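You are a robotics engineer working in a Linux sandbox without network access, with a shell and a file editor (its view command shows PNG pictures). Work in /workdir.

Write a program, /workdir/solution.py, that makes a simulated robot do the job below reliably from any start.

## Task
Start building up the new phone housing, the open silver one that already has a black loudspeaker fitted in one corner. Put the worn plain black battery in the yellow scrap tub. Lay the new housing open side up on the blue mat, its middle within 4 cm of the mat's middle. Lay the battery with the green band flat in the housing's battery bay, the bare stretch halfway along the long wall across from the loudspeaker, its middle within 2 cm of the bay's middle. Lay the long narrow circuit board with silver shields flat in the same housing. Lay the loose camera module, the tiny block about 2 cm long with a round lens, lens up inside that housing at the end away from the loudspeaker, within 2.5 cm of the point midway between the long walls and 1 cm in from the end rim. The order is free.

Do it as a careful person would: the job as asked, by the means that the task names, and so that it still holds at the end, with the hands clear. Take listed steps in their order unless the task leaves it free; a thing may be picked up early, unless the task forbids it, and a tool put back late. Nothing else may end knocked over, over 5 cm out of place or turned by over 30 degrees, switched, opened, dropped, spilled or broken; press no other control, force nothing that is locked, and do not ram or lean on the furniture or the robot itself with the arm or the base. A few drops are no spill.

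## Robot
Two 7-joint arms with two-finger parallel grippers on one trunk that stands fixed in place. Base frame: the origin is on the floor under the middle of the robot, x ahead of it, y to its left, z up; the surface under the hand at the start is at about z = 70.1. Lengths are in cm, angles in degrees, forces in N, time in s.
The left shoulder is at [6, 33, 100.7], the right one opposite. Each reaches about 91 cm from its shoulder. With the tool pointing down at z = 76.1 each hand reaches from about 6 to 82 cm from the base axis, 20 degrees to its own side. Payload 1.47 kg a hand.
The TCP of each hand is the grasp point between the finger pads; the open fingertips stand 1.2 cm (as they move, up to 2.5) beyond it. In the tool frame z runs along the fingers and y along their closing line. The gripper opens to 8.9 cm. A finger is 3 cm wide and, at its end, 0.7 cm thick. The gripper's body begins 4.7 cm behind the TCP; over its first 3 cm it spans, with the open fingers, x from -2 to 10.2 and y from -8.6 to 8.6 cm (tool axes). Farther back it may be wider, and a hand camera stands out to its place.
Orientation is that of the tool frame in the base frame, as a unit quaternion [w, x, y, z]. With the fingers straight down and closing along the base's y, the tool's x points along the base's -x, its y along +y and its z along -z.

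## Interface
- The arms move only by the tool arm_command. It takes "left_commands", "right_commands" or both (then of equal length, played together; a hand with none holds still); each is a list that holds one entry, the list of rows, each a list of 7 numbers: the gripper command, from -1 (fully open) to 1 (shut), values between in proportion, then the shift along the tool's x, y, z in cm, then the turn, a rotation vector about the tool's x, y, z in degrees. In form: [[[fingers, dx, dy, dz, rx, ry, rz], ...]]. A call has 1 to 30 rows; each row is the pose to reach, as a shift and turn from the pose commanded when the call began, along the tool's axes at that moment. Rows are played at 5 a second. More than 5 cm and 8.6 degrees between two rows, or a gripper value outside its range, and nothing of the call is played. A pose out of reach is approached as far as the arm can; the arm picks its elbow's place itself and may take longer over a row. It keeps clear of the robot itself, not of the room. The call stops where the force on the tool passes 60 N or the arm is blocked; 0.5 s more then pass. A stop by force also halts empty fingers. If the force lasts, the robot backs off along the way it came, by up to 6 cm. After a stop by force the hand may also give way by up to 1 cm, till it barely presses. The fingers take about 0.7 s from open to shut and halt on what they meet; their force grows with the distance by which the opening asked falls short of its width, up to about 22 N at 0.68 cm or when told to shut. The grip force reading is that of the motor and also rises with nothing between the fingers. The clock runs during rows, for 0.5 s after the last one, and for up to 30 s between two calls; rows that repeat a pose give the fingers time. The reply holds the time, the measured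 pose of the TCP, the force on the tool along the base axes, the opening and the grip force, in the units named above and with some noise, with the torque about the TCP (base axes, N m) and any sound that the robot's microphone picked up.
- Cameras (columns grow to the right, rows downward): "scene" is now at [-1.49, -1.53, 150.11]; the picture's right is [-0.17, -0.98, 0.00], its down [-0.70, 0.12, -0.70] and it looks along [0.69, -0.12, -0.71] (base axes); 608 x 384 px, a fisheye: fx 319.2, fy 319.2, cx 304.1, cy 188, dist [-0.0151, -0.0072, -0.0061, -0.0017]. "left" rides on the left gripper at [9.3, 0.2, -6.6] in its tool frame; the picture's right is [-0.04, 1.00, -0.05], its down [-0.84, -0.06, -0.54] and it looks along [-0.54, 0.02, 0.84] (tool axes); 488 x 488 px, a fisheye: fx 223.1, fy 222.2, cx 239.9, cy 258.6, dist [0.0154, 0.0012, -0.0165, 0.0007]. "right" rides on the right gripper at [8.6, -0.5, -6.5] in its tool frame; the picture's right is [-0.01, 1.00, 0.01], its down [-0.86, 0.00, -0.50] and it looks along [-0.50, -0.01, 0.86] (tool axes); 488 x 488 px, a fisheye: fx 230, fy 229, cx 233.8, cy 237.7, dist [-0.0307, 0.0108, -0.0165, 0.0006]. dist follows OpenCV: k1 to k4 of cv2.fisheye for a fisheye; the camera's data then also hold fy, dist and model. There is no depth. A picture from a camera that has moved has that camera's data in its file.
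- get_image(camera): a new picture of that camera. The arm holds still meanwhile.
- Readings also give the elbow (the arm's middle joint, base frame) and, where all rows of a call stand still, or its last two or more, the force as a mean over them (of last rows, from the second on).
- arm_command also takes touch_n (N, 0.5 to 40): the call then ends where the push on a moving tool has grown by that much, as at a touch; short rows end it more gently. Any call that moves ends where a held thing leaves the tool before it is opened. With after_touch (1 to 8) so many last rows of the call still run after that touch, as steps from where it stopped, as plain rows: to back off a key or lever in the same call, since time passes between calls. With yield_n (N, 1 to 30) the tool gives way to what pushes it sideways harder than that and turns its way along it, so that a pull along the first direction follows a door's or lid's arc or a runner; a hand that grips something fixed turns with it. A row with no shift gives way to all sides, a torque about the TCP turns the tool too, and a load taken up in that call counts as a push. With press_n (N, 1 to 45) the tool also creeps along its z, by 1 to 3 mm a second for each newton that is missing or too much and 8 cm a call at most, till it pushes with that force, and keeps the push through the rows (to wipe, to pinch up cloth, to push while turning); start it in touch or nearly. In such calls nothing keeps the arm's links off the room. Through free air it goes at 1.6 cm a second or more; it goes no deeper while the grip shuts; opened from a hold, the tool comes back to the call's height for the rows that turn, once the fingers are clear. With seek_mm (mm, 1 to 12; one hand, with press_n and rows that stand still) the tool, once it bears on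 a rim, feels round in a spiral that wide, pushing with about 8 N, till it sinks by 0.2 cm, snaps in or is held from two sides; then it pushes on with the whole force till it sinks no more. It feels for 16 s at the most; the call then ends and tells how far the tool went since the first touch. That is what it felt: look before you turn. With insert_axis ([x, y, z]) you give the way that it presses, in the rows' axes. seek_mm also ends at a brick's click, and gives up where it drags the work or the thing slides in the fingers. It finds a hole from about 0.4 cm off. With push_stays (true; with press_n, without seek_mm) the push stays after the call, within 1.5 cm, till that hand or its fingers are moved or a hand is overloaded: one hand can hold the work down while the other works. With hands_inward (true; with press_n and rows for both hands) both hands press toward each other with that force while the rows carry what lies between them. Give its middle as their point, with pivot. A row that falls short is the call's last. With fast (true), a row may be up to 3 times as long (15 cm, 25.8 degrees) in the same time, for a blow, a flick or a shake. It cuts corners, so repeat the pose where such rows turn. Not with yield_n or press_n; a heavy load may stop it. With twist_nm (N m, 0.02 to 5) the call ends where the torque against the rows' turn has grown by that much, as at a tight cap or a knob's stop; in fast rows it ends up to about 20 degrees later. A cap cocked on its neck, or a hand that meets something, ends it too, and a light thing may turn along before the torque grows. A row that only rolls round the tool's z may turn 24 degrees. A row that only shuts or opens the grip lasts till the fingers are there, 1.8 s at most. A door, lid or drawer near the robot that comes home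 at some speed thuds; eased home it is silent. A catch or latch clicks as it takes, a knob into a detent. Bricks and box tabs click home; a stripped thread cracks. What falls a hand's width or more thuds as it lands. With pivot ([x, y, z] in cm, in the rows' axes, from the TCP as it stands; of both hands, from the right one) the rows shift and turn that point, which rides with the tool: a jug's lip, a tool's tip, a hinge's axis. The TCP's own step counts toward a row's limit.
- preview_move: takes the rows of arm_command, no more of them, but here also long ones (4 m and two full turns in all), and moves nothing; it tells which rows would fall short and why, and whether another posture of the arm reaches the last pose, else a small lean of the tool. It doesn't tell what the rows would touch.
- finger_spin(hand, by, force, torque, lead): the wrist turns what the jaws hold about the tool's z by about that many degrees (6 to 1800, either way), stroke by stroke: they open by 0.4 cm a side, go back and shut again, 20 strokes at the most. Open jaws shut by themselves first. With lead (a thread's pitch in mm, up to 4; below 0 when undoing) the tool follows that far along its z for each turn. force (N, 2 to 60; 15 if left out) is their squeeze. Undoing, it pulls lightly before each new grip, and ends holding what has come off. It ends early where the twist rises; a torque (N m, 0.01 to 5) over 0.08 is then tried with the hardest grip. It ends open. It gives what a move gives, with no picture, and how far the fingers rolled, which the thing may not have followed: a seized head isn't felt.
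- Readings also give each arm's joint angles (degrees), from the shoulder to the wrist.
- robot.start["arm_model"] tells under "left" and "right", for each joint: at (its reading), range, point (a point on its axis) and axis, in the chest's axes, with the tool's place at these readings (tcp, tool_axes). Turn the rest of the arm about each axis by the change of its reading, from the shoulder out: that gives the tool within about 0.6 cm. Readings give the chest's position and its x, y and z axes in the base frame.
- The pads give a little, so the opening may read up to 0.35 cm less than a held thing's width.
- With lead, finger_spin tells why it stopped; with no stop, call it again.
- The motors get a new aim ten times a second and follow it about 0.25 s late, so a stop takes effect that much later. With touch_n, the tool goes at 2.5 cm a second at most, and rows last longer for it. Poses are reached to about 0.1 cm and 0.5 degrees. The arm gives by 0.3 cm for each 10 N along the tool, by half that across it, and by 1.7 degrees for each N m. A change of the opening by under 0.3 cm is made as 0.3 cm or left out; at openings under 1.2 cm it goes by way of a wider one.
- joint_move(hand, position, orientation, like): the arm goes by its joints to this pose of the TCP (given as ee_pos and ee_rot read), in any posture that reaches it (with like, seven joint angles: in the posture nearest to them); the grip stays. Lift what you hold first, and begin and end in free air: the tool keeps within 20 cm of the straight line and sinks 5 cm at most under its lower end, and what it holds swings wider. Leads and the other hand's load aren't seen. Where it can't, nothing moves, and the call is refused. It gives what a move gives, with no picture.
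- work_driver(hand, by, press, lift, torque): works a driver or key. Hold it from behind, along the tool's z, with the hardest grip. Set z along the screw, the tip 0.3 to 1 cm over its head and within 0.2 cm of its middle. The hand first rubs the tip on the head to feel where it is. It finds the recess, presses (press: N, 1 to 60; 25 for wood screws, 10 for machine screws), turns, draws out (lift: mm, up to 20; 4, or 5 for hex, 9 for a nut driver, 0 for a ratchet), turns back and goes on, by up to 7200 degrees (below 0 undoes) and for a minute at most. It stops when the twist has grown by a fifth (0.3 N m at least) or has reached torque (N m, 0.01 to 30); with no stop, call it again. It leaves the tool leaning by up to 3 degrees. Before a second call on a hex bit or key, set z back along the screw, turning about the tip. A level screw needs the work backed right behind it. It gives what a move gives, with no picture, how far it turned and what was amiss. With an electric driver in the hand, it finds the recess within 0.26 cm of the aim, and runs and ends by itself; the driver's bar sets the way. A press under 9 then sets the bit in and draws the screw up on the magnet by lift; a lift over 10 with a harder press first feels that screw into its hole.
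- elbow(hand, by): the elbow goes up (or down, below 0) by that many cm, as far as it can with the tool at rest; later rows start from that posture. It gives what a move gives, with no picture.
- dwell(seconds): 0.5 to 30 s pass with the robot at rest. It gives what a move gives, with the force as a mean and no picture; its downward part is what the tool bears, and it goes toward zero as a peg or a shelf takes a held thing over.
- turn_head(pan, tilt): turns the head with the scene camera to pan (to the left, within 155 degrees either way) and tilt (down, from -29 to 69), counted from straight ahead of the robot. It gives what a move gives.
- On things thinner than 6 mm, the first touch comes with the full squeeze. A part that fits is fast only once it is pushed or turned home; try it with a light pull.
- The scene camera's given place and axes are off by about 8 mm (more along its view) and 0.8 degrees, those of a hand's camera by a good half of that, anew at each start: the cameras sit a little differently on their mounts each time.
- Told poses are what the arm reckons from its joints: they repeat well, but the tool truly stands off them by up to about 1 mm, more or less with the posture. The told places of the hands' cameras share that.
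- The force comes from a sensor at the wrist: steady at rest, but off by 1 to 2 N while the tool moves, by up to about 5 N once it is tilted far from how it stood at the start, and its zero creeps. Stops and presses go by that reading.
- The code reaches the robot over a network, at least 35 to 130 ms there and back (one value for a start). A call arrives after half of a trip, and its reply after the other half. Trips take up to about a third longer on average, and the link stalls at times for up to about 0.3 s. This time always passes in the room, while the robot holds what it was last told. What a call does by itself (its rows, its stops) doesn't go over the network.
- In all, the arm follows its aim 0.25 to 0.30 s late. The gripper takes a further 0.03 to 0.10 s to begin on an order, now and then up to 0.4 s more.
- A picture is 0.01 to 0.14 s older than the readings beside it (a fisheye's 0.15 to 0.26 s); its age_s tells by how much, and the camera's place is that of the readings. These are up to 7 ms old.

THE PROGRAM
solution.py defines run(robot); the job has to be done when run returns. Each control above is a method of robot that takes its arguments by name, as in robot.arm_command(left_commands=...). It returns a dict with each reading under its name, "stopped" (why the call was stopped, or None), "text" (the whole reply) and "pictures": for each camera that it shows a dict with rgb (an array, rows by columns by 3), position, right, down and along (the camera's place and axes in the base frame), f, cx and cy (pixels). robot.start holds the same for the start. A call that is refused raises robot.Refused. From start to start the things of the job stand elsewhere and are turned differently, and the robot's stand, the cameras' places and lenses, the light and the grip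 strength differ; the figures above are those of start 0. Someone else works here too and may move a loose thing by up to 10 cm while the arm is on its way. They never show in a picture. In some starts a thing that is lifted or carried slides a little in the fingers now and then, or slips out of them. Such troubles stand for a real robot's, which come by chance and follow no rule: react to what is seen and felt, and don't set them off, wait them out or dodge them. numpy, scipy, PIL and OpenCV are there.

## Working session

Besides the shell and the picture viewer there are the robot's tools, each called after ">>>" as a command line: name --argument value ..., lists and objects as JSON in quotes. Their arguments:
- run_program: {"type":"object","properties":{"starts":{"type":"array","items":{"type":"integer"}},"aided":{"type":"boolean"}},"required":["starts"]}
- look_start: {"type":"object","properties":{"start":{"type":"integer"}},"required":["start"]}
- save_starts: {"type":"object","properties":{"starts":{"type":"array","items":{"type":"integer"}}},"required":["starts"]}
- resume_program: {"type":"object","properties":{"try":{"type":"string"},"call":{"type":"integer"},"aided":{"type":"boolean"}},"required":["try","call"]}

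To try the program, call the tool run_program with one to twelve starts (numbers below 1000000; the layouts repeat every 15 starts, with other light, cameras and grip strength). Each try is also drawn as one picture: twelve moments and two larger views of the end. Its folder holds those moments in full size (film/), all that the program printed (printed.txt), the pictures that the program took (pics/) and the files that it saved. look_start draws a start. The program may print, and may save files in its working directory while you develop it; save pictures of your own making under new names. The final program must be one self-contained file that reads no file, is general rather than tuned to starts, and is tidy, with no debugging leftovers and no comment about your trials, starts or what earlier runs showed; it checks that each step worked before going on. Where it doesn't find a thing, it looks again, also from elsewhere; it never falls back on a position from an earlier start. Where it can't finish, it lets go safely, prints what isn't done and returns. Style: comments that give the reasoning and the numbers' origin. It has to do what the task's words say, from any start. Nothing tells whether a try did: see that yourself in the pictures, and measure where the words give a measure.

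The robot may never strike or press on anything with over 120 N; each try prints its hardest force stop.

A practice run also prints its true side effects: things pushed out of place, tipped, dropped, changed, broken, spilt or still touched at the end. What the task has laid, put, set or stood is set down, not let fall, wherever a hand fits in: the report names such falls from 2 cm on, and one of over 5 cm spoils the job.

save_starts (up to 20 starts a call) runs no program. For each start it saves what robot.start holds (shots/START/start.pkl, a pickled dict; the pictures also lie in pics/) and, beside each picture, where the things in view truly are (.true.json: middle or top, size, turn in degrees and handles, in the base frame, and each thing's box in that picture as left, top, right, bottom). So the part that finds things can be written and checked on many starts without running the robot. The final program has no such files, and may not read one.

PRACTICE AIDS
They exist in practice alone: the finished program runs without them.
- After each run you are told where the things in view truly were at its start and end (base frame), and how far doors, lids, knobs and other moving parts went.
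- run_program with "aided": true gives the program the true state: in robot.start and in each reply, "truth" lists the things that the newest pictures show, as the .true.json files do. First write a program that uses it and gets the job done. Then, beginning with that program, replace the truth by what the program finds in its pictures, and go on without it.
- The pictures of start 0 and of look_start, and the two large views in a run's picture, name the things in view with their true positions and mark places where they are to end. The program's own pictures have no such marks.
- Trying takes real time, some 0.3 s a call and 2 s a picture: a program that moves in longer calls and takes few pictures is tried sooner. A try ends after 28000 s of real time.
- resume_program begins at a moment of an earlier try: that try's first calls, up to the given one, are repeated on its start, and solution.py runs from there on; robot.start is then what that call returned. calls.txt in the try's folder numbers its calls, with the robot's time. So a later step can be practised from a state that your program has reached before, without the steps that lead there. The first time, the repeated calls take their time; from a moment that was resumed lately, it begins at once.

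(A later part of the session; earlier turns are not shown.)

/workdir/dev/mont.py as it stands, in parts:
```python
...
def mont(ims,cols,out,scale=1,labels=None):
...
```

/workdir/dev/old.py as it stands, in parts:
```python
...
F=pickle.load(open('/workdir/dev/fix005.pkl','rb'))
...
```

>>> run_program --starts '[207,208,209,210,211,212,213,214,215,216]'

```text
start 207: the program ran to its end; ended at 3664 s after 2744 calls; force stops 1, the hardest at 68 N; side effects: scrap tub was pushed out of place; picture: runs/028_start207/film.png
truly, at the start (base frame, cm): worn phone battery middle [54.1, -9.3, 71.6], turned 104.0 degrees; scrap tub top [58.8, -33.9, 71.6], turned 80.0 degrees; new phone housing middle [48.1, 19.6, 74.6], turned -88.0 degrees; blue silicone mat middle [52.3, 3.2, 71.5], turned -97.0 degrees; new phone battery middle [66.0, -26.4, 71.4], turned -94.0 degrees; new housing battery bay top [47.5, 20.9, 74.4], turned -88.0 degrees; logic board middle [82.3, 2.5, 71.3], turned 97.0 degrees; new housing bracket seat top [54.9, 20.3, 74.4], turned -88.0 degrees; new charging board middle [41.1, 20.4, 74.6], turned -88.0 degrees; cracked loudspeaker middle [42.9, 17.1, 74.5], turned -88.0 degrees; tool case lid middle [49.2, 18.9, 74.1], turned to -0.0 degrees (shut 0.0, open 178.0); clear tool case middle [49.2, 19.0, 72.5], turned -89.0 degrees; faceted silver screwdriver middle [50.0, 17.7, 72.3], turned -83.0 degrees; small red and white brush middle [52.7, 15.1, 72.1], turned 91.0 degrees; bamboo probe stick middle [52.6, 15.9, 71.9], turned 92.0 degrees; pale green cable tie middle [49.2, 30.7, 68.5], turned 131.0 degrees
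truly, at the end (base frame, cm): worn phone battery middle [54.0, 0.0, 72.2], turned -172.0 degrees; scrap tub top [64.4, -32.1, 71.7], turned 107.0 degrees; new phone housing middle [52.0, 3.3, 71.8], turned -172.0 degrees; blue silicone mat middle [52.3, 3.2, 71.5], turned -97.0 degrees; new phone battery middle [59.4, -22.7, 71.4], turned -97.0 degrees; new housing battery bay top [53.2, 4.0, 71.6], turned -172.0 degrees; logic board middle [50.6, 1.0, 71.8], turned -173.0 degrees; camera module middle [52.2, -1.6, 71.9], turned 96.0 degrees; new housing bracket seat top [53.3, -3.4, 71.6], turned -172.0 degrees; tweezer leg middle [40.1, -16.9, 72.0], turned to -0.0 degrees (shut 0.0, open 3.0); ribbed driver swivel cap middle [45.6, 19.6, 72.3], turned to -0.0 degrees (shut 0.0, open 360.0); curved tweezers middle [41.0, -17.0, 71.7], turned -30.0 degrees; tool case lid middle [49.3, 18.8, 74.1], turned to -0.0 degrees (shut 0.0, open 178.0); teal driver swivel cap middle [45.1, 18.3, 72.3], turned to -0.0 degrees (shut 0.0, open 360.0); faceted driver swivel cap middle [43.9, 16.9, 72.2], turned to -0.0 degrees (shut 0.0, open 360.0); pale green cable tie middle [49.2, 30.7, 68.5], turned 131.0 degrees
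truly, parts that move: tool case lid turns from 0 (shut) to 178 (open) degrees: -0 at the start, -0 to -0 on the way, -0 at the end; blue ringed driver swivel cap turns from 0 (shut) to 360 (open) degrees: 0 at the start, 0 to 0 on the way, -0 at the end; tweezer leg turns from 0 (shut) to 3 (open) degrees: -0 at the start, -0 to -0 on the way, -0 at the end; black ringed driver swivel cap turns from 0 (shut) to 360 (open) degrees: -0 at the start, -0 to -0 on the way, 0 at the end; clear drawer slides from -42 (shut) to 130 (open) mm: 0 at the start, 0 to 0 on the way, 0 at the end; extractor rotor turns from 0 (shut) to 360 (open) degrees: -0 at the start, -0 to -0 on the way, -0 at the end; teal driver swivel cap turns from 0 (shut) to 360 (open) degrees: -0 at the start, -0 to -0 on the way, -0 at the end; faceted driver swivel cap turns from 0 (shut) to 360 (open) degrees: 0 at the start, 0 to 0 on the way, -0 at the end
Trying again: the worn battery is no longer where it was seen
Trying again: the worn battery slipped out of the fingers
Trying again: a finger met something beside the worn battery
Trying again: the fingers didn't close on the worn battery alone
Trying again: a finger met something beside the worn battery
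Trying again: the worn battery slipped out of the fingers
Trying again: a finger met something beside the worn battery
Trying again: a finger met something beside the worn battery
Trying again: a finger met something beside the worn battery
Trying again: a finger met something beside the worn battery
Trying again: a finger met something beside the worn battery
Trying again: a finger met something beside the worn battery
Trying again: stopped in row 16 (right hand): the force on the tool passed its limit at 68 N (the readings are from after the stop); the commanded pose is now the measured one
Trying again: the fingers didn't close on the new battery alone
Trying again: a finger met something beside the new battery
Trying again: a finger met something beside the new battery
Trying again: a finger met something beside the new battery
Trying again: a finger met something beside the new battery
Trying again: a finger met something beside the new battery
Trying again: a finger met something beside the new battery
Trying again: a finger met something beside the new battery
Trying again: a finger met something beside the new battery
Trying again: the fingers didn't close on the new battery alone
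Trying again: the new battery slipped out of the fingers
Trying again: a finger met something beside the new battery
Trying again: the fingers didn't close on the new battery alone
Trying again: the fingers didn't close on the new battery alone
Trying again: the fingers didn't close on the worn battery alone
Trying again: the fingers didn't close on the worn battery alone
Trying again: the tub has moved
Trying again: the fingers didn't close on the worn battery alone
Trying again: the fingers didn't close on the worn battery alone
Trying again: the fingers didn't close on the worn battery alone
Trying again: the fingers didn't close on the worn battery alone
Not done: putting the worn battery in the scrap tub (the worn battery wouldn't come to lie right)
Not done: laying the new battery in its bay (the new battery wouldn't come to lie right)
Not done: laying the camera module in the housing (the camera module isn't to be found)

start 208: the program ran to its end; ended at 3212 s after 1812 calls; force stops 0; side effects: none; picture: runs/028_start208/film.png
truly, at the start (base frame, cm): worn phone battery middle [50.8, -4.7, 70.4], turned -108.0 degrees; scrap tub top [59.9, -41.2, 70.3], turned 81.0 degrees; new phone housing middle [45.1, 23.6, 73.4], turned -88.0 degrees; blue silicone mat middle [49.4, 7.2, 70.2], turned -97.0 degrees; new phone battery middle [61.5, -24.0, 70.1], turned -84.0 degrees; new housing battery bay top [44.5, 24.9, 73.2], turned -88.0 degrees; logic board middle [74.3, 6.9, 70.1], turned 109.0 degrees; camera module middle [62.3, 14.3, 70.5], turned 98.0 degrees; new housing bracket seat top [51.9, 24.2, 73.2], turned -88.0 degrees; cracked loudspeaker middle [39.9, 21.1, 73.3], turned -88.0 degrees; new charging board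 middle [38.1, 24.4, 73.3], turned -88.0 degrees; tool case lid middle [46.3, 22.9, 72.9], turned to -0.0 degrees (shut 0.0, open 178.0); faceted driver swivel cap middle [40.8, 21.0, 71.0], turned to 0.0 degrees (shut 0.0, open 360.0); teal driver swivel cap middle [42.1, 22.4, 71.0], turned to -0.0 degrees (shut 0.0, open 360.0); faceted silver screwdriver middle [47.1, 21.7, 71.0], turned -83.0 degrees; clear tool case middle [46.3, 23.0, 71.3], turned -89.0 degrees
truly, at the end (base frame, cm): worn phone battery middle [59.8, -41.2, 70.5], turned -99.0 degrees; scrap tub top [60.0, -41.2, 70.3], turned 81.0 degrees; new phone housing middle [45.8, 14.6, 72.3], turned -105.0 degrees; blue silicone mat middle [49.4, 7.2, 70.2], turned -97.0 degrees; new phone battery middle [61.5, -24.0, 70.1], turned -84.0 degrees; new housing battery bay top [45.5, 16.1, 72.5], turned -105.0 degrees; logic board middle [74.3, 6.9, 70.1], turned 109.0 degrees; camera module middle [62.3, 14.3, 70.5], turned 98.0 degrees; new housing bracket seat top [52.5, 13.5, 71.6], turned -105.0 degrees; ribbed driver swivel cap middle [42.7, 23.6, 71.1], turned to 0.0 degrees (shut 0.0, open 360.0); tool case lid middle [46.3, 22.8, 72.9], turned to -0.0 degrees (shut 0.0, open 178.0); new charging board middle [39.3, 17.3, 73.1], turned -105.0 degrees; teal driver swivel cap middle [42.2, 22.3, 71.0], turned to 0.0 degrees (shut 0.0, open 360.0); faceted driver swivel cap middle [40.9, 20.9, 71.0], turned to -0.0 degrees (shut 0.0, open 360.0); ribbed silver screwdriver middle [48.8, 24.8, 71.1], turned -79.0 degrees; clear tool case middle [46.3, 22.9, 71.3], turned -89.0 degrees
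truly, parts that move: tool case lid turns from 0 (shut) to 178 (open) degrees: -0 at the start, -0 to -0 on the way, -0 at the end; faceted driver swivel cap turns from 0 (shut) to 360 (open) degrees: 0 at the start, 0 to 0 on the way, -0 at the end; teal driver swivel cap turns from 0 (shut) to 360 (open) degrees: -0 at the start, -0 to -0 on the way, 0 at the end; tweezer leg turns from 0 (shut) to 3 (open) degrees: -0 at the start, -0 to -0 on the way, -0 at the end; blue ringed driver swivel cap turns from 0 (shut) to 360 (open) degrees: 0 at the start, 0 to 0 on the way, -0 at the end; black ringed driver swivel cap turns from 0 (shut) to 360 (open) degrees: -0 at the start, -0 to -0 on the way, -0 at the end; clear drawer slides from -42 (shut) to 130 (open) mm: 0 at the start, 0 to 0 on the way, 0 at the end; extractor rotor turns from 0 (shut) to 360 (open) degrees: -0 at the start, -0 to -0 on the way, -0 at the end
Trying again: the worn battery is no longer where it was seen
Trying again: the new housing slipped out of the fingers
Not done: laying the new housing on the mat (the new housing isn't to be found)
Not done: laying the camera module in the housing (the new housing isn't to be found)
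Not done: laying the circuit board in the housing (the new housing isn't to be found)
Not done: laying the new battery in its bay (the new housing isn't to be found)

start 209: the program ran to its end; ended at 472 s after 322 calls; force stops 0; side effects: none; picture: runs/028_start209/film.png
truly, at the start (base frame, cm): worn phone battery middle [50.7, -5.8, 70.7], turned 96.0 degrees; scrap tub top [63.4, -30.4, 70.7], turned -179.0 degrees; new phone housing middle [42.3, 22.6, 73.7], turned -84.0 degrees; blue silicone mat middle [47.8, 6.5, 70.5], turned -93.0 degrees; new phone battery middle [70.9, -12.8, 70.4], turned -78.0 degrees; new housing battery bay top [41.6, 23.8, 73.5], turned -84.0 degrees; logic board middle [67.4, -2.4, 70.4], turned -176.0 degrees; camera module middle [60.6, 14.2, 70.8], turned -41.0 degrees; new housing bracket seat top [49.1, 23.7, 73.5], turned -84.0 degrees; cable bracket middle [58.8, -7.0, 70.6], turned -80.0 degrees; brass screwdriver with a blue ring middle [44.9, -11.8, 71.2], turned -79.0 degrees; yellow scrap tub middle [63.4, -30.4, 72.6], turned -179.0 degrees; cracked loudspeaker middle [37.3, 19.7, 73.6], turned -84.0 degrees; tool case lid middle [43.5, 22.0, 73.2], turned to -0.0 degrees (shut 0.0, open 178.0); new charging board middle [35.3, 22.8, 73.6], turned -84.0 degrees; blue ringed driver swivel cap middle [38.9, -13.0, 71.2], turned to 0.0 degrees (shut 0.0, open 360.0)
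truly, at the end (base frame, cm): worn phone battery middle [63.3, -30.3, 70.8], turned -180.0 degrees; scrap tub top [63.3, -30.4, 70.7], turned -179.0 degrees; new phone housing middle [47.5, 6.1, 70.9], turned -168.0 degrees; blue silicone mat middle [47.8, 6.5, 70.5], turned -93.0 degrees; new phone battery middle [48.6, 7.3, 70.8], turned 12.0 degrees; new housing battery bay top [48.7, 6.9, 70.6], turned -168.0 degrees; logic board middle [46.5, 3.5, 70.9], turned -168.0 degrees; camera module middle [48.5, 1.2, 70.9], turned -78.0 degrees; new housing bracket seat top [49.3, -0.5, 70.6], turned -168.0 degrees; tool case lid middle [43.6, 21.8, 73.2], turned to -0.0 degrees (shut 0.0, open 178.0); ribbed driver swivel cap middle [39.9, 22.4, 71.4], turned to -0.0 degrees (shut 0.0, open 360.0); teal driver swivel cap middle [39.5, 21.0, 71.3], turned to -0.0 degrees (shut 0.0, open 360.0); ribbed silver screwdriver middle [45.9, 24.0, 71.4], turned -75.0 degrees; faceted driver swivel cap middle [38.3, 19.5, 71.3], turned to -0.0 degrees (shut 0.0, open 360.0); pale green cable tie middle [42.6, 33.7, 67.5], turned 135.0 degrees; teal screwdriver middle [45.5, 22.6, 71.3], turned -75.0 degrees
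truly, parts that move: tool case lid turns from 0 (shut) to 178 (open) degrees: -0 at the start, -0 to -0 on the way, -0 at the end; blue ringed driver swivel cap turns from 0 (shut) to 360 (open) degrees: 0 at the start, 0 to 0 on the way, 0 at the end; teal driver swivel cap turns from 0 (shut) to 360 (open) degrees: -0 at the start, -0 to -0 on the way, -0 at the end; faceted driver swivel cap turns from 0 (shut) to 360 (open) degrees: 0 at the start, 0 to 0 on the way, -0 at the end; tweezer leg turns from 0 (shut) to 3 (open) degrees: -0 at the start, -0 to -0 on the way, -0 at the end; black ringed driver swivel cap turns from 0 (shut) to 360 (open) degrees: -0 at the start, -0 to -0 on the way, -0 at the end; clear drawer slides from -42 (shut) to 130 (open) mm: 0 at the start, 0 to 0 on the way, 0 at the end; ribbed driver swivel cap turns from 0 (shut) to 360 (open) degrees: -0 at the start, -0 to -0 on the way, -0 at the end
Done: all five parts were seen in their places.

start 210: the program ran to its end; ended at 688 s after 464 calls; force stops 0; side effects: none; picture: runs/028_start210/film.png
truly, at the start (base frame, cm): worn phone battery middle [57.0, 2.6, 70.5], turned 107.0 degrees; scrap tub top [87.9, -29.3, 70.5], turned -76.0 degrees; new phone housing middle [46.5, 32.6, 73.5], turned -80.0 degrees; blue silicone mat middle [53.7, 14.6, 70.3], turned -87.0 degrees; new phone battery middle [83.0, -17.5, 70.2], turned -79.0 degrees; new housing battery bay top [45.6, 33.7, 73.3], turned -80.0 degrees; logic board middle [79.4, 20.0, 70.2], turned 125.0 degrees; new housing bracket seat top [53.1, 34.2, 73.3], turned -80.0 degrees; cracked loudspeaker middle [41.7, 29.3, 73.4], turned -80.0 degrees; new charging board middle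 [39.4, 32.3, 73.5], turned -80.0 degrees; tool case lid middle [47.7, 32.0, 73.0], turned to -0.0 degrees (shut 0.0, open 178.0); tweezer leg middle [45.1, -7.3, 70.9], turned to -0.0 degrees (shut 0.0, open 3.0); curved tweezers middle [46.0, -7.3, 70.6], turned -20.0 degrees; faceted driver swivel cap middle [42.6, 29.3, 71.1], turned to 0.0 degrees (shut 0.0, open 360.0); brass screwdriver with a blue ring middle [52.7, -3.8, 71.0], turned -73.0 degrees; faceted silver screwdriver middle [48.7, 31.0, 71.1], turned -75.0 degrees
truly, at the end (base frame, cm): worn phone battery middle [87.8, -29.7, 70.7], turned 96.0 degrees; scrap tub top [87.9, -29.3, 70.5], turned -76.0 degrees; new phone housing middle [53.6, 14.3, 70.7], turned -162.0 degrees; blue silicone mat middle [53.7, 14.6, 70.3], turned -87.0 degrees; new phone battery middle [54.5, 15.6, 70.6], turned 17.0 degrees; new housing battery bay top [54.6, 15.2, 70.4], turned -162.0 degrees; logic board middle [52.8, 11.7, 70.7], turned -163.0 degrees; camera module middle [55.0, 9.5, 70.7], turned 108.0 degrees; new housing bracket seat top [56.0, 7.9, 70.4], turned -162.0 degrees; tool case lid middle [47.7, 32.0, 73.0], turned to -0.0 degrees (shut 0.0, open 178.0); ribbed driver swivel cap middle [44.0, 32.3, 71.2], turned to -0.0 degrees (shut 0.0, open 360.0); teal driver swivel cap middle [43.7, 30.9, 71.1], turned to -0.0 degrees (shut 0.0, open 360.0); clear tool case middle [47.7, 32.1, 71.4], turned -81.0 degrees; ribbed silver screwdriver middle [49.9, 34.4, 71.2], turned -70.0 degrees; faceted silver screwdriver middle [48.7, 31.0, 71.1], turned -75.0 degrees; teal screwdriver middle [49.6, 33.0, 71.2], turned -71.0 degrees
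truly, parts that move: tool case lid turns from 0 (shut) to 178 (open) degrees: -0 at the start, -0 to -0 on the way, -0 at the end; tweezer leg turns from 0 (shut) to 3 (open) degrees: -0 at the start, -0 to -0 on the way, -0 at the end; faceted driver swivel cap turns from 0 (shut) to 360 (open) degrees: 0 at the start, 0 to 0 on the way, -0 at the end; black ringed driver swivel cap turns from 0 (shut) to 360 (open) degrees: -0 at the start, -0 to -0 on the way, -0 at the end; clear drawer slides from -42 (shut) to 130 (open) mm: 0 at the start, 0 to 0 on the way, 0 at the end; blue ringed driver swivel cap turns from 0 (shut) to 360 (open) degrees: 0 at the start, 0 to 0 on the way, -0 at the end; extractor rotor turns from 0 (shut) to 360 (open) degrees: -0 at the start, -0 to -0 on the way, -0 at the end; teal driver swivel cap turns from 0 (shut) to 360 (open) degrees: -0 at the start, -0 to -0 on the way, -0 at the end
Trying again: the worn battery slipped out of the fingers
Trying again: the fingers didn't close on the circuit board alone
Trying again: the new battery is no longer where it was seen
Trying again: the right hand fell short
Done: all five parts were seen in their places.

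start 211: the program ran to its end; ended at 462 s after 321 calls; force stops 0; side effects: none; picture: runs/028_start211/film.png
truly, at the start (base frame, cm): worn phone battery middle [49.4, 0.2, 70.3], turned 81.0 degrees; scrap tub top [68.3, -29.3, 70.2], turned -40.0 degrees; new phone housing middle [39.5, 28.5, 73.3], turned -78.0 degrees; blue silicone mat middle [46.5, 12.0, 70.1], turned -91.0 degrees; new phone battery middle [70.4, -15.8, 70.0], turned -96.0 degrees; new housing battery bay top [38.6, 29.6, 73.0], turned -78.0 degrees; logic board middle [72.3, 8.5, 70.0], turned -174.0 degrees; camera module middle [58.8, 20.1, 70.4], turned -85.0 degrees; new housing bracket seat top [46.0, 30.3, 73.1], turned -78.0 degrees; tool case lid middle [40.7, 28.0, 72.8], turned to -0.0 degrees (shut 0.0, open 178.0); brass screwdriver with a blue ring middle [44.3, -6.4, 70.8], turned -77.0 degrees; cracked loudspeaker middle [34.8, 25.1, 73.2], turned -78.0 degrees; new charging board middle [32.4, 28.0, 73.2], turned -78.0 degrees; faceted silver screwdriver middle [41.7, 26.9, 70.9], turned -73.0 degrees; clear tool case middle [40.7, 28.1, 71.2], turned -79.0 degrees; cable bracket middle [58.1, -1.1, 70.2], turned -78.0 degrees
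truly, at the end (base frame, cm): worn phone battery middle [68.3, -29.3, 70.4], turned 140.0 degrees; scrap tub top [68.3, -29.3, 70.2], turned -40.0 degrees; new phone housing middle [46.4, 11.9, 70.4], turned -166.0 degrees; blue silicone mat middle [46.5, 12.0, 70.1], turned -91.0 degrees; new phone battery middle [47.5, 13.1, 70.4], turned 14.0 degrees; new housing battery bay top [47.5, 12.8, 70.2], turned -166.0 degrees; logic board middle [45.4, 9.2, 70.5], turned -167.0 degrees; camera module middle [47.4, 7.0, 70.5], turned -76.0 degrees; new housing bracket seat top [48.4, 5.4, 70.2], turned -166.0 degrees; tool case lid middle [40.8, 28.0, 72.8], turned to -0.0 degrees (shut 0.0, open 178.0); ribbed driver swivel cap middle [37.0, 28.1, 70.9], turned to 0.0 degrees (shut 0.0, open 360.0); teal driver swivel cap middle [36.8, 26.7, 70.9], turned to -0.0 degrees (shut 0.0, open 360.0); ribbed silver screwdriver middle [42.8, 30.4, 71.0], turned -68.0 degrees; faceted driver swivel cap middle [35.8, 25.1, 70.9], turned to 0.0 degrees (shut 0.0, open 360.0); teal screwdriver middle [42.6, 29.0, 70.9], turned -69.0 degrees; clear tool case middle [40.8, 28.0, 71.2], turned -79.0 degrees
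truly, parts that move: tool case lid turns from 0 (shut) to 178 (open) degrees: -0 at the start, -0 to -0 on the way, -0 at the end; blue ringed driver swivel cap turns from 0 (shut) to 360 (open) degrees: 0 at the start, 0 to 0 on the way, 0 at the end; faceted driver swivel cap turns from 0 (shut) to 360 (open) degrees: 0 at the start, 0 to 0 on the way, 0 at the end; tweezer leg turns from 0 (shut) to 3 (open) degrees: -0 at the start, -0 to -0 on the way, -0 at the end; black ringed driver swivel cap turns from 0 (shut) to 360 (open) degrees: -0 at the start, -0 to -0 on the way, -0 at the end; spray bottle trigger turns from 0 (shut) to 20 (open) degrees: -0 at the start, -0 to -0 on the way, -0 at the end; clear drawer slides from -42 (shut) to 130 (open) mm: 0 at the start, 0 to 0 on the way, 0 at the end; extractor rotor turns from 0 (shut) to 360 (open) degrees: -0 at the start, -0 to -0 on the way, -0 at the end
Done: all five parts were seen in their places.

start 212: the program ran to its end; ended at 470 s after 325 calls; force stops 0; side effects: none; picture: runs/028_start212/film.png
truly, at the start (base frame, cm): worn phone battery middle [50.1, -0.7, 71.0], turned -90.0 degrees; scrap tub top [65.7, -21.4, 71.0], turned 113.0 degrees; new phone housing middle [43.1, 28.5, 74.1], turned -77.0 degrees; blue silicone mat middle [47.6, 11.4, 70.9], turned -94.0 degrees; new phone battery middle [72.3, 5.2, 70.8], turned -99.0 degrees; new housing battery bay top [42.2, 29.6, 73.8], turned -77.0 degrees; logic board middle [70.8, 13.0, 70.7], turned -113.0 degrees; camera module middle [60.1, 18.9, 71.1], turned -75.0 degrees; new housing bracket seat top [49.6, 30.4, 73.9], turned -77.0 degrees; tool case lid middle [44.3, 28.0, 73.5], turned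 to -0.0 degrees (shut 0.0, open 178.0); bamboo probe stick middle [48.3, 25.7, 71.4], turned 104.0 degrees; clear tool case middle [44.3, 28.1, 72.0], turned -78.0 degrees; faceted silver screwdriver middle [45.4, 27.0, 71.7], turned -72.0 degrees; small red and white brush middle [48.5, 25.0, 71.5], turned 102.0 degrees; new loudspeaker middle [60.3, 25.7, 71.1], turned -3.0 degrees; cracked loudspeaker middle [38.5, 25.0, 73.9], turned -77.0 degrees
truly, at the end (base frame, cm): worn phone battery middle [65.7, -21.4, 71.2], turned -67.0 degrees; scrap tub top [65.7, -21.4, 71.0], turned 113.0 degrees; new phone housing middle [47.4, 11.3, 71.2], turned -169.0 degrees; blue silicone mat middle [47.6, 11.4, 70.9], turned -94.0 degrees; new phone battery middle [48.5, 12.3, 71.1], turned -169.0 degrees; new housing battery bay top [48.6, 12.1, 71.0], turned -169.0 degrees; logic board middle [46.4, 8.7, 71.2], turned -169.0 degrees; camera module middle [48.2, 6.3, 71.2], turned -79.0 degrees; new housing bracket seat top [49.1, 4.7, 71.0], turned -169.0 degrees; tool case lid middle [44.4, 28.0, 73.5], turned to -0.0 degrees (shut 0.0, open 178.0); ribbed driver swivel cap middle [40.7, 28.1, 71.7], turned to 0.0 degrees (shut 0.0, open 360.0); teal driver swivel cap middle [40.4, 26.7, 71.7], turned to -0.0 degrees (shut 0.0, open 360.0); faceted driver swivel cap middle [39.5, 25.1, 71.6], turned to 0.0 degrees (shut 0.0, open 360.0); ribbed silver screwdriver middle [46.4, 30.5, 71.8], turned -68.0 degrees; clear tool case middle [44.4, 28.1, 72.0], turned -78.0 degrees; teal screwdriver middle [46.2, 29.0, 71.7], turned -68.0 degrees
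truly, parts that move: tool case lid turns from 0 (shut) to 178 (open) degrees: -0 at the start, -0 to -0 on the way, -0 at the end; tweezer leg turns from 0 (shut) to 3 (open) degrees: -0 at the start, -0 to -0 on the way, -0 at the end; faceted driver swivel cap turns from 0 (shut) to 360 (open) degrees: 0 at the start, 0 to 0 on the way, 0 at the end; black ringed driver swivel cap turns from 0 (shut) to 360 (open) degrees: -0 at the start, -0 to -0 on the way, -0 at the end; blue ringed driver swivel cap turns from 0 (shut) to 360 (open) degrees: 0 at the start, 0 to 0 on the way, 0 at the end; clear drawer slides from -42 (shut) to 130 (open) mm: 0 at the start, 0 to 0 on the way, 0 at the end; teal driver swivel cap turns from 0 (shut) to 360 (open) degrees: -0 at the start, -0 to -0 on the way, -0 at the end; ribbed driver swivel cap turns from 0 (shut) to 360 (open) degrees: 0 at the start, 0 to 0 on the way, 0 at the end
Done: all five parts were seen in their places.

start 213: the program ran to its end; ended at 601 s after 411 calls; force stops 0; side effects: none; picture: runs/028_start213/film.png
truly, at the start (base frame, cm): worn phone battery middle [57.0, 1.7, 70.6], turned 88.0 degrees; scrap tub top [74.7, -20.2, 70.6], turned 23.0 degrees; new phone housing middle [49.2, 30.8, 73.6], turned -86.0 degrees; blue silicone mat middle [54.3, 13.9, 70.4], turned -92.0 degrees; new phone battery middle [78.1, 1.4, 70.4], turned -68.0 degrees; new housing battery bay top [48.5, 32.0, 73.4], turned -86.0 degrees; logic board middle [76.4, 8.6, 70.3], turned 122.0 degrees; new housing bracket seat top [55.9, 31.7, 73.4], turned -86.0 degrees; cracked loudspeaker middle [44.0, 28.1, 73.5], turned -86.0 degrees; new charging board middle [42.1, 31.3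, 73.6], turned -86.0 degrees; tweezer leg middle [43.8, -7.1, 71.0], turned to -0.0 degrees (shut 0.0, open 3.0); tool case lid middle [50.3, 30.1, 73.1], turned to -0.0 degrees (shut 0.0, open 178.0); curved tweezers middle [44.7, -7.2, 70.7], turned -26.0 degrees; brass screwdriver with a blue ring middle [51.7, -4.4, 71.2], turned -78.0 degrees; faceted driver swivel cap middle [45.0, 28.0, 71.2], turned to 0.0 degrees (shut 0.0, open 360.0); faceted silver screwdriver middle [51.2, 29.0, 71.3], turned -81.0 degrees
truly, at the end (base frame, cm): worn phone battery middle [74.7, -20.2, 70.8], turned 24.0 degrees; scrap tub top [74.7, -20.2, 70.6], turned 23.0 degrees; new phone housing middle [53.7, 13.6, 70.8], turned -167.0 degrees; blue silicone mat middle [54.3, 13.9, 70.4], turned -92.0 degrees; new phone battery middle [54.8, 14.9, 70.7], turned 13.0 degrees; new housing battery bay top [54.8, 14.5, 70.6], turned -167.0 degrees; logic board middle [52.4, 11.0, 70.8], turned -166.0 degrees; camera module middle [54.8, 8.7, 70.8], turned -77.0 degrees; new housing bracket seat top [55.6, 7.1, 70.6], turned -167.0 degrees; ribbed driver swivel cap middle [46.7, 30.7, 71.3], turned to -0.0 degrees (shut 0.0, open 360.0); faceted driver swivel cap middle [45.0, 27.9, 71.2], turned to -0.0 degrees (shut 0.0, open 360.0); teal driver swivel cap middle [46.3, 29.4, 71.3], turned to -0.0 degrees (shut 0.0, open 360.0); tool case lid middle [50.4, 30.0, 73.1], turned to -0.0 degrees (shut 0.0, open 178.0); clear tool case middle [50.4, 30.1, 71.5], turned -87.0 degrees; faceted silver screwdriver middle [51.2, 28.9, 71.3], turned -81.0 degrees; ribbed silver screwdriver middle [52.8, 32.2, 71.3], turned -76.0 degrees
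truly, parts that move: tweezer leg turns from 0 (shut) to 3 (open) degrees: -0 at the start, -0 to -0 on the way, -0 at the end; tool case lid turns from 0 (shut) to 178 (open) degrees: -0 at the start, -0 to -0 on the way, -0 at the end; faceted driver swivel cap turns from 0 (shut) to 360 (open) degrees: 0 at the start, 0 to 0 on the way, -0 at the end; black ringed driver swivel cap turns from 0 (shut) to 360 (open) degrees: -0 at the start, -0 to -0 on the way, -0 at the end; blue ringed driver swivel cap turns from 0 (shut) to 360 (open) degrees: 0 at the start, 0 to 0 on the way, 0 at the end; clear drawer slides from -42 (shut) to 130 (open) mm: 0 at the start, 0 to 0 on the way, 0 at the end; teal driver swivel cap turns from 0 (shut) to 360 (open) degrees: -0 at the start, -0 to -0 on the way, -0 at the end; ribbed driver swivel cap turns from 0 (shut) to 360 (open) degrees: -0 at the start, -0 to -0 on the way, -0 at the end
Trying again: the fingers didn't close on the new battery alone
Trying again: the fingers didn't close on the new battery alone
Trying again: the fingers didn't close on the new battery alone
Done: all five parts were seen in their places.

start 214: the program ran to its end; ended at 1086 s after 725 calls; force stops 0; side effects: none; picture: runs/028_start214/film.png
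truly, at the start (base frame, cm): worn phone battery middle [50.9, -8.4, 71.2], turned 65.0 degrees; scrap tub top [68.8, -34.9, 71.1], turned 79.0 degrees; new phone housing middle [45.9, 21.5, 74.2], turned -87.0 degrees; blue silicone mat middle [49.6, 4.0, 71.0], turned -98.0 degrees; new phone battery middle [73.9, -11.7, 70.9], turned -103.0 degrees; new housing battery bay top [45.2, 22.7, 74.0], turned -87.0 degrees; logic board middle [72.1, 0.3, 70.9], turned -138.0 degrees; camera module middle [62.8, 11.2, 71.3], turned -82.0 degrees; new housing bracket seat top [52.6, 22.2, 74.0], turned -87.0 degrees; brass screwdriver with a blue ring middle [45.3, -14.0, 71.7], turned -84.0 degrees; blue ringed driver swivel cap middle [39.1, -14.7, 71.7], turned to 0.0 degrees (shut 0.0, open 360.0); tweezer leg middle [37.2, -16.0, 71.6], turned to -0.0 degrees (shut 0.0, open 3.0); cable bracket middle [59.5, -10.3, 71.1], turned -85.0 degrees; curved tweezers middle [38.1, -16.1, 71.3], turned -31.0 degrees; cracked loudspeaker middle [40.7, 18.9, 74.1], turned -87.0 degrees; new charging board middle [38.8, 22.1, 74.1], turned -87.0 degrees
truly, at the end (base frame, cm): worn phone battery middle [68.7, -34.9, 71.3], turned 78.0 degrees; scrap tub top [68.8, -34.9, 71.1], turned 79.0 degrees; new phone housing middle [49.3, 3.7, 71.4], turned -173.0 degrees; blue silicone mat middle [49.6, 4.0, 71.0], turned -98.0 degrees; new phone battery middle [50.4, 4.9, 71.3], turned 7.0 degrees; new housing battery bay top [50.5, 4.5, 71.1], turned -173.0 degrees; logic board middle [68.0, -1.7, 70.9], turned 44.0 degrees; camera module middle [49.8, -1.1, 71.4], turned -83.0 degrees; new housing bracket seat top [50.5, -3.0, 71.1], turned -173.0 degrees; ribbed driver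 swivel cap middle [43.4, 21.4, 71.9], turned to 0.0 degrees (shut 0.0, open 360.0); tool case lid middle [47.1, 20.7, 73.7], turned to -0.0 degrees (shut 0.0, open 178.0); teal driver swivel cap middle [43.0, 20.1, 71.8], turned to -0.0 degrees (shut 0.0, open 360.0); faceted driver swivel cap middle [41.7, 18.6, 71.8], turned to 0.0 degrees (shut 0.0, open 360.0); ribbed silver screwdriver middle [49.5, 22.8, 71.9], turned -77.0 degrees; tweezer leg middle [37.2, -16.0, 71.6], turned to -0.0 degrees (shut 0.0, open 3.0); clear tool case middle [47.1, 20.8, 72.1], turned -88.0 degrees
truly, parts that move: blue ringed driver swivel cap turns from 0 (shut) to 360 (open) degrees: 0 at the start, 0 to 0 on the way, 0 at the end; tweezer leg turns from 0 (shut) to 3 (open) degrees: -0 at the start, -0 to -0 on the way, -0 at the end; tool case lid turns from 0 (shut) to 178 (open) degrees: -0 at the start, -0 to -0 on the way, -0 at the end; teal driver swivel cap turns from 0 (shut) to 360 (open) degrees: -0 at the start, -0 to -0 on the way, -0 at the end; faceted driver swivel cap turns from 0 (shut) to 360 (open) degrees: 0 at the start, 0 to 0 on the way, 0 at the end; black ringed driver swivel cap turns from 0 (shut) to 360 (open) degrees: -0 at the start, -0 to -0 on the way, -0 at the end; extractor rotor turns from 0 (shut) to 360 (open) degrees: -0 at the start, -0 to -0 on the way, -0 at the end; clear drawer slides from -42 (shut) to 130 (open) mm: 0 at the start, 0 to 0 on the way, 0 at the end
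Trying again: the circuit board slipped out of the fingers
Not done: laying the circuit board in the housing (the circuit board isn't to be found)

start 215: the program ran to its end; ended at 454 s after 315 calls; force stops 0; side effects: none; picture: runs/028_start215/film.png
truly, at the start (base frame, cm): worn phone battery middle [54.0, -6.8, 71.7], turned -91.0 degrees; scrap tub top [65.2, -37.7, 71.7], turned -100.0 degrees; new phone housing middle [45.5, 22.1, 74.7], turned -83.0 degrees; blue silicone mat middle [51.4, 5.5, 71.5], turned -95.0 degrees; new phone battery middle [76.8, -0.7, 71.4], turned -78.0 degrees; new housing battery bay top [44.7, 23.3, 74.5], turned -83.0 degrees; logic board middle [80.6, 5.0, 71.4], turned 74.0 degrees; new housing bracket seat top [52.2, 23.4, 74.5], turned -83.0 degrees; tool case lid middle [46.7, 21.5, 74.2], turned to -0.0 degrees (shut 0.0, open 178.0); cracked loudspeaker middle [40.5, 19.1, 74.6], turned -83.0 degrees; faceted silver screwdriver middle [47.6, 20.4, 72.3], turned -78.0 degrees; small red and white brush middle [50.5, 18.1, 72.1], turned 96.0 degrees; clear tool case middle [46.7, 21.6, 72.6], turned -84.0 degrees; bamboo probe stick middle [50.4, 18.8, 72.0], turned 98.0 degrees; new charging board middle [38.4, 22.2, 74.6], turned -83.0 degrees; faceted driver swivel cap middle [41.5, 19.1, 72.3], turned to 0.0 degrees (shut 0.0, open 360.0)
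truly, at the end (base frame, cm): worn phone battery middle [65.1, -37.8, 71.8], turned -101.0 degrees; scrap tub top [65.2, -37.7, 71.7], turned -100.0 degrees; new phone housing middle [51.2, 5.4, 71.9], turned -169.0 degrees; blue silicone mat middle [51.4, 5.5, 71.5], turned -95.0 degrees; new phone battery middle [52.2, 6.8, 71.8], turned 10.0 degrees; new housing battery bay top [52.4, 6.2, 71.6], turned -169.0 degrees; logic board middle [50.1, 2.8, 71.9], turned -169.0 degrees; camera module middle [51.9, 0.4, 71.9], turned 101.0 degrees; new housing bracket seat top [52.8, -1.2, 71.6], turned -169.0 degrees; ribbed driver swivel cap middle [43.1, 21.8, 72.4], turned to 0.0 degrees (shut 0.0, open 360.0); tool case lid middle [46.8, 21.4, 74.2], turned to -0.0 degrees (shut 0.0, open 178.0); teal driver swivel cap middle [42.7, 20.5, 72.3], turned to -0.0 degrees (shut 0.0, open 360.0); faceted driver swivel cap middle [41.6, 19.0, 72.3], turned to 0.0 degrees (shut 0.0, open 360.0); ribbed silver screwdriver middle [49.0, 23.6, 72.4], turned -73.0 degrees; pale green cable tie middle [47.0, 32.9, 68.5], turned 134.0 degrees; clear tool case middle [46.8, 21.5, 72.6], turned -84.0 degrees
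truly, parts that move: tool case lid turns from 0 (shut) to 178 (open) degrees: -0 at the start, -0 to -0 on the way, -0 at the end; faceted driver swivel cap turns from 0 (shut) to 360 (open) degrees: 0 at the start, 0 to 0 on the way, 0 at the end; blue ringed driver swivel cap turns from 0 (shut) to 360 (open) degrees: 0 at the start, 0 to 0 on the way, 0 at the end; tweezer leg turns from 0 (shut) to 3 (open) degrees: -0 at the start, -0 to -0 on the way, -0 at the end; black ringed driver swivel cap turns from 0 (shut) to 360 (open) degrees: -0 at the start, -0 to -0 on the way, -0 at the end; clear drawer slides from -42 (shut) to 130 (open) mm: 0 at the start, 0 to 0 on the way, 0 at the end; teal driver swivel cap turns from 0 (shut) to 360 (open) degrees: -0 at the start, -0 to -0 on the way, -0 at the end; ribbed driver swivel cap turns from 0 (shut) to 360 (open) degrees: 0 at the start, 0 to 0 on the way, 0 at the end
Done: all five parts were seen in their places.

start 216: the program ran to its end; ended at 748 s after 519 calls; force stops 1, the hardest at 60 N; side effects: none; picture: runs/028_start216/film.png
truly, at the start (base frame, cm): worn phone battery middle [47.2, -12.7, 70.2], turned 91.0 degrees; scrap tub top [56.2, -38.3, 70.2], turned 60.0 degrees; new phone housing middle [42.2, 17.6, 73.2], turned -87.0 degrees; blue silicone mat middle [46.0, 0.0, 70.0], turned -99.0 degrees; new phone battery middle [68.3, -13.9, 69.9], turned -110.0 degrees; new housing battery bay top [41.6, 18.9, 73.0], turned -87.0 degrees; logic board middle [70.4, -3.2, 69.9], turned -119.0 degrees; camera module middle [59.4, 5.7, 70.3], turned -81.0 degrees; new housing bracket seat top [49.0, 18.4, 73.0], turned -87.0 degrees; cable bracket middle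 [55.5, -14.7, 70.1], turned -87.0 degrees; yellow scrap tub middle [56.2, -38.3, 72.2], turned 60.0 degrees; alcohol damper pot middle [72.6, -23.4, 71.3], turned -139.0 degrees; brass screwdriver with a blue ring middle [41.2, -17.9, 70.7], turned -85.0 degrees; new charging board middle [35.2, 18.3, 73.1], turned -87.0 degrees; tool case lid middle [43.4, 16.9, 72.7], turned to -0.0 degrees (shut 0.0, open 178.0); cracked loudspeaker middle [37.1, 15.0, 73.1], turned -87.0 degrees
truly, at the end (base frame, cm): worn phone battery middle [55.3, -35.1, 74.7], turned 63.0 degrees; scrap tub top [56.2, -38.3, 70.2], turned 60.0 degrees; new phone housing middle [45.8, 0.1, 70.4], turned -175.0 degrees; blue silicone mat middle [46.0, 0.0, 70.0], turned -99.0 degrees; new phone battery middle [46.8, 1.3, 70.3], turned 4.0 degrees; new housing battery bay top [47.1, 0.8, 70.1], turned -175.0 degrees; logic board middle [44.7, -2.3, 70.4], turned -174.0 degrees; camera module middle [46.1, -4.9, 70.4], turned -85.0 degrees; new housing bracket seat top [46.9, -6.7, 70.1], turned -175.0 degrees; tweezer leg middle [33.0, -19.6, 70.6], turned to -0.0 degrees (shut 0.0, open 3.0); curved tweezers middle [33.9, -19.8, 70.3], turned -33.0 degrees; blue ringed driver swivel cap middle [35.0, -18.4, 70.7], turned to 0.0 degrees (shut 0.0, open 360.0); tool case lid middle [43.4, 16.8, 72.7], turned to -0.0 degrees (shut 0.0, open 178.0); brass screwdriver with a blue ring middle [41.2, -17.9, 70.7], turned -85.0 degrees; pale green cable tie middle [44.0, 27.6, 67.0], turned 129.0 degrees; teal driver swivel cap middle [39.3, 16.2, 70.8], turned to -0.0 degrees (shut 0.0, open 360.0)
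truly, parts that move: tool case lid turns from 0 (shut) to 178 (open) degrees: -0 at the start, -0 to -0 on the way, -0 at the end; blue ringed driver swivel cap turns from 0 (shut) to 360 (open) degrees: 0 at the start, 0 to 0 on the way, 0 at the end; tweezer leg turns from 0 (shut) to 3 (open) degrees: -0 at the start, -0 to -0 on the way, -0 at the end; teal driver swivel cap turns from 0 (shut) to 360 (open) degrees: -0 at the start, -0 to -0 on the way, -0 at the end; black ringed driver swivel cap turns from 0 (shut) to 360 (open) degrees: -0 at the start, -0 to -0 on the way, -0 at the end; clear drawer slides from -42 (shut) to 130 (open) mm: 0 at the start, 0 to 0 on the way, 0 at the end; faceted driver swivel cap turns from 0 (shut) to 360 (open) degrees: -0 at the start, -0 to -0 on the way, -0 at the end; ribbed driver swivel cap turns from 0 (shut) to 360 (open) degrees: -0 at the start, -0 to -0 on the way, -0 at the end
Trying again: the worn battery slipped out of the fingers
Trying again: the circuit board slipped out of the fingers
Trying again: the new battery slipped out of the fingers
Trying again: the fingers didn't close on the new battery alone
Trying again: the fingers didn't close on the new battery alone
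Not done: putting the worn battery in the scrap tub (the yellow tub isn't to be found)
```

```bash
cd /workdir; cp -r src src_v028; ls runs/028_start207 runs/028_start207/film; ls runs/028_start207/pics | head -8; ls runs/028_start207/pics | wc -l; head -c 1200 runs/028_start207/pics/$(ls runs/028_start207/pics | grep json | sed -n 20p); sed -n 85,100p runs/028_start207/calls.txt | cut -c1-250
```

```text
runs/028_start207:
calls.txt
film
film.png
pics
printed.txt
solution.py

runs/028_start207/film:
00_0s.png
01_67s.png
02_164s.png
03_332s.png
04_624s.png
05_853s.png
06_1300s.png
07_1776s.png
08_2306s.png
09_2692s.png
10_3144s.png
11_3664s.png
000_left.json
000_left.png
000_right.json
000_right.png
000_scene.json
000_scene.png
009_scene.json
009_scene.png
1382
{"position": [54.52, -33.48, 87.55], "right": [0.0557, -0.9958, -0.0721], "down": [-0.9411, -0.0765, 0.3295], "along": [-0.3335, 0.0496, -0.9414], "f": 237.6, "cx": 251.5, "cy": 243.6, "fy": 236.7, "dist": [-0.0134, 0.0147, -0.0148, 0.0002], "model": "fisheye", "age_s": 0.24}85 133.5 s arm_command
86 134.6 s dwell
87 134.7 s get_image
88 136.8 s arm_command
89 137.9 s dwell
90 138.0 s get_image
91 139.1 s arm_command
92 140.1 s dwell
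93 140.2 s get_image
94 141.2 s arm_command
95 142.3 s dwell
96 142.5 s get_image
97 144.4 s arm_command
98 145.5 s dwell
99 145.6 s get_image
100 146.7 s arm_command
```

View /workdir/runs/028_start207/film.png

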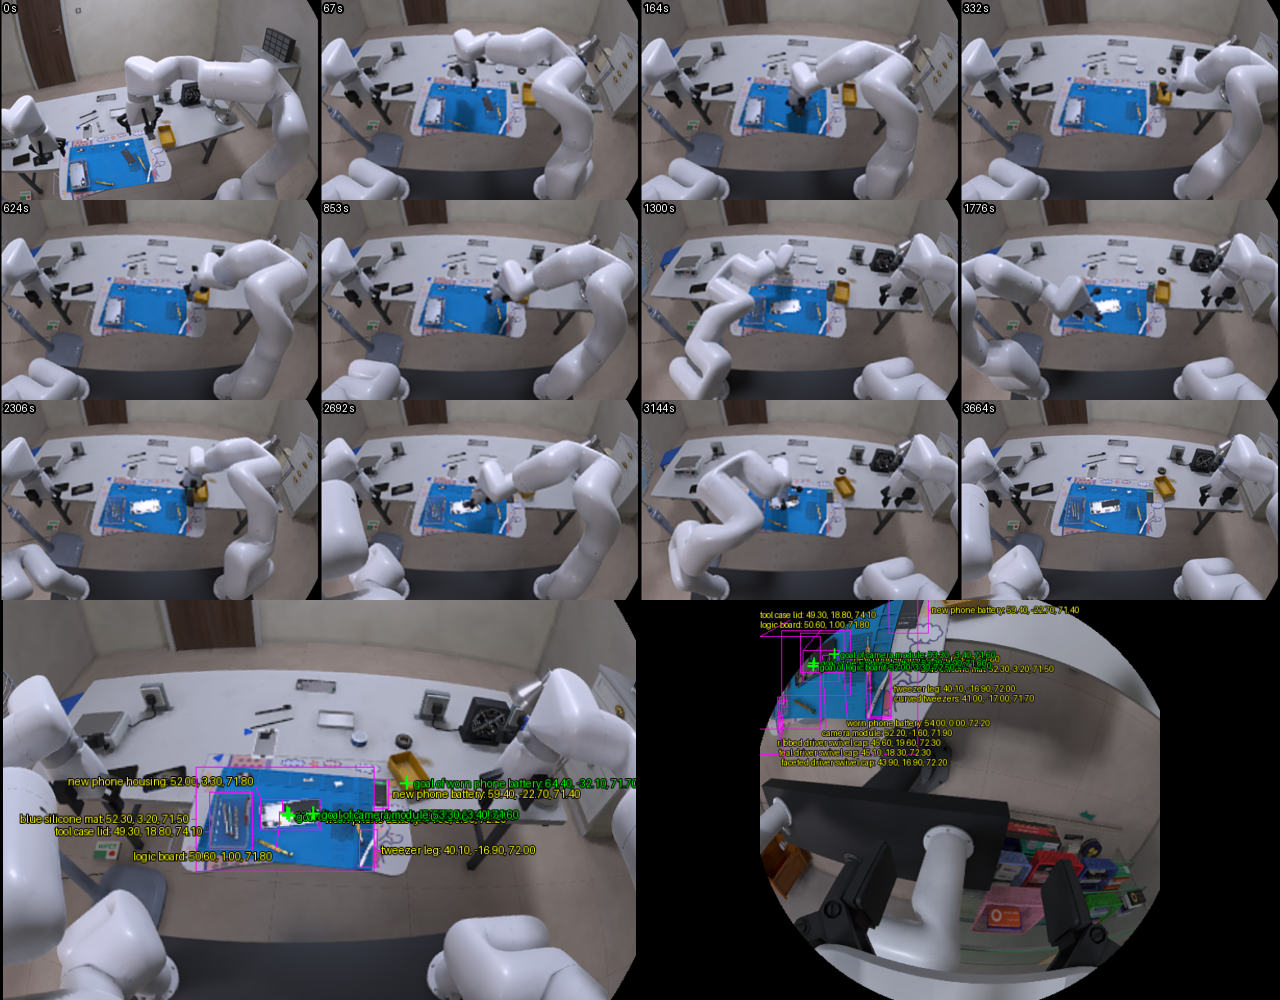

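```bash
cd /workdir/dev; cat old.py | head -40; cat mont.py; cat > pv.py <<'E'
# pv.py cols scale run:n,n ... or run:a-b[/step]  (program's own pics by call number)
import sys,glob,cv2,os,re
from old import mont
ims=[];lab=[]
for a in sys.argv[3:]:
    r,ns=a.split(':'); F={int(os.path.basename(f).split('_')[0]):f for f in glob.glob(f'/workdir/runs/{r}/pics/*.png')}
    for s in ns.split(','):
        m=re.match(r'(\d+)(?:-(\d+))?(?:/(\d+))?',s); lo=int(m[1]); hi=int(m[2] or 0)
        K=[k for k in sorted(F) if lo<=k<=hi][::int(m[3] or 1)] if hi else [min(k for k in F if k>=lo)]
        for k in K: ims.append(cv2.resize(cv2.imread(F[k]),(488,488))); lab.append(f'{r[-3:]}:{k}')
mont(ims,int(sys.argv[1]),'/workdir/view/a.png',float(sys.argv[2]),lab)
E
ls ../runs/028_start207/pics/*.png | xargs -n1 basename | sort -n | sed -n 15,70p | tr '\n' ' '; python3 pv.py 4 0.7 028_start207:84,87,105,113,118,121,124,135
```

```text
import sys,pickle,glob,importlib.util,numpy as np,cv2,time
sys.path.insert(0,'/workdir/dev')
from mont import mont
import types
S=types.ModuleType('S'); sys.modules['S']=S
exec(compile(''.join(open(f).read() for f in sorted(glob.glob('/workdir/src/[0-8]*.py'))),'sol','exec'),S.__dict__)
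F=pickle.load(open('/workdir/dev/fix005.pkl','rb'))
np.set_printoptions(precision=2,suppress=True,linewidth=200)
NAMES={'new phone housing':S.HOUSING,'logic board':S.BOARD,'camera module':S.MODULE,'new phone battery':S.NEW_BATTERY,'worn phone battery':S.WORN_BATTERY}
def pics(run,pat='*'): return [pickle.load(open(f,'rb')) for f in sorted(glob.glob(f'/workdir/runs/{run}/p[0-9]*_{pat}.pkl'))]
def view(p,run):
    v=S.View(p['cam'],p); v.mount(F[run][p['cam']])
    if p['cam']!='scene': v.hide_gripper(S.frame(*p['tool']),p.get('opening',8.87))
    return v
def tpose(t):
    c=t['centre']; return S.level(c[0],c[1],c[2]-t['size'][2]/2,t['yaw']+90)
def err(T,P,sym=False):
    d=S.within(T,P); y=S.yaw_of(d)
    return np.r_[d[:3,3],S.wrap(2*y)/2 if sym else y,S.tilt_of(d)]
import sys,cv2,numpy as np,pickle
def load(f):
    if f.endswith('.pkl'): return pickle.load(open(f,'rb'))['rgb'][:,:,::-1].copy()
    return cv2.imread(f)
def mont(ims,cols,out,scale=1,labels=None):
    ims=[cv2.resize(i,None,fx=scale,fy=scale,interpolation=cv2.INTER_CUBIC) if scale!=1 else i.copy() for i in ims]
    H=max(i.shape[0] for i in ims);W=max(i.shape[1] for i in ims)
    rows=(len(ims)+cols-1)//cols
    o=np.zeros((rows*H,cols*W,3),np.uint8)
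    for k,i in enumerate(ims):
        if i.ndim==2: i=cv2.cvtColor(i,cv2.COLOR_GRAY2BGR)
        i=np.ascontiguousarray(i)
        if labels: cv2.putText(i,str(labels[k]),(3,14),0,0.45,(0,0,0),3); cv2.putText(i,str(labels[k]),(3,14),0,0.45,(0,255,255),1)
        o[k//cols*H:k//cols*H+i.shape[0],k%cols*W:k%cols*W+i.shape[1]]=i
    cv2.imwrite(out,o)
if __name__=='__main__':
    mont([load(f) for f in sys.argv[4:]],int(sys.argv[2]),'/workdir/view/'+sys.argv[1]+'.png',float(sys.argv[3]),[f.split('/')[-1][:22] for f in sys.argv[4:]])
059_right.png 063_right.png 068_scene.png 072_right.png 076_right.png 079_right.png 083_right.png 086_right.png 089_right.png 094_right.png 099_right.png 102_right.png 105_right.png 109_right.png 112_right.png 115_right.png 119_right.png 122_right.png 125_right.png 130_right.png 143_right.png 150_right.png 153_right.png 156_right.png 160_right.png 163_right.png 166_right.png 169_right.png 173_right.png 176_right.png 179_right.png 183_right.png 186_right.png 189_right.png 198_right.png 201_right.png 204_right.png 208_right.png 211_right.png 214_right.png 219_right.png 235_right.png 238_right.png 241_right.png 244_right.png 248_right.png 251_right.png 259_right.png 263_right.png 266_right.png 269_right.png 272_right.png 275_right.png 292_right.png 295_right.png 298_right.png 
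```

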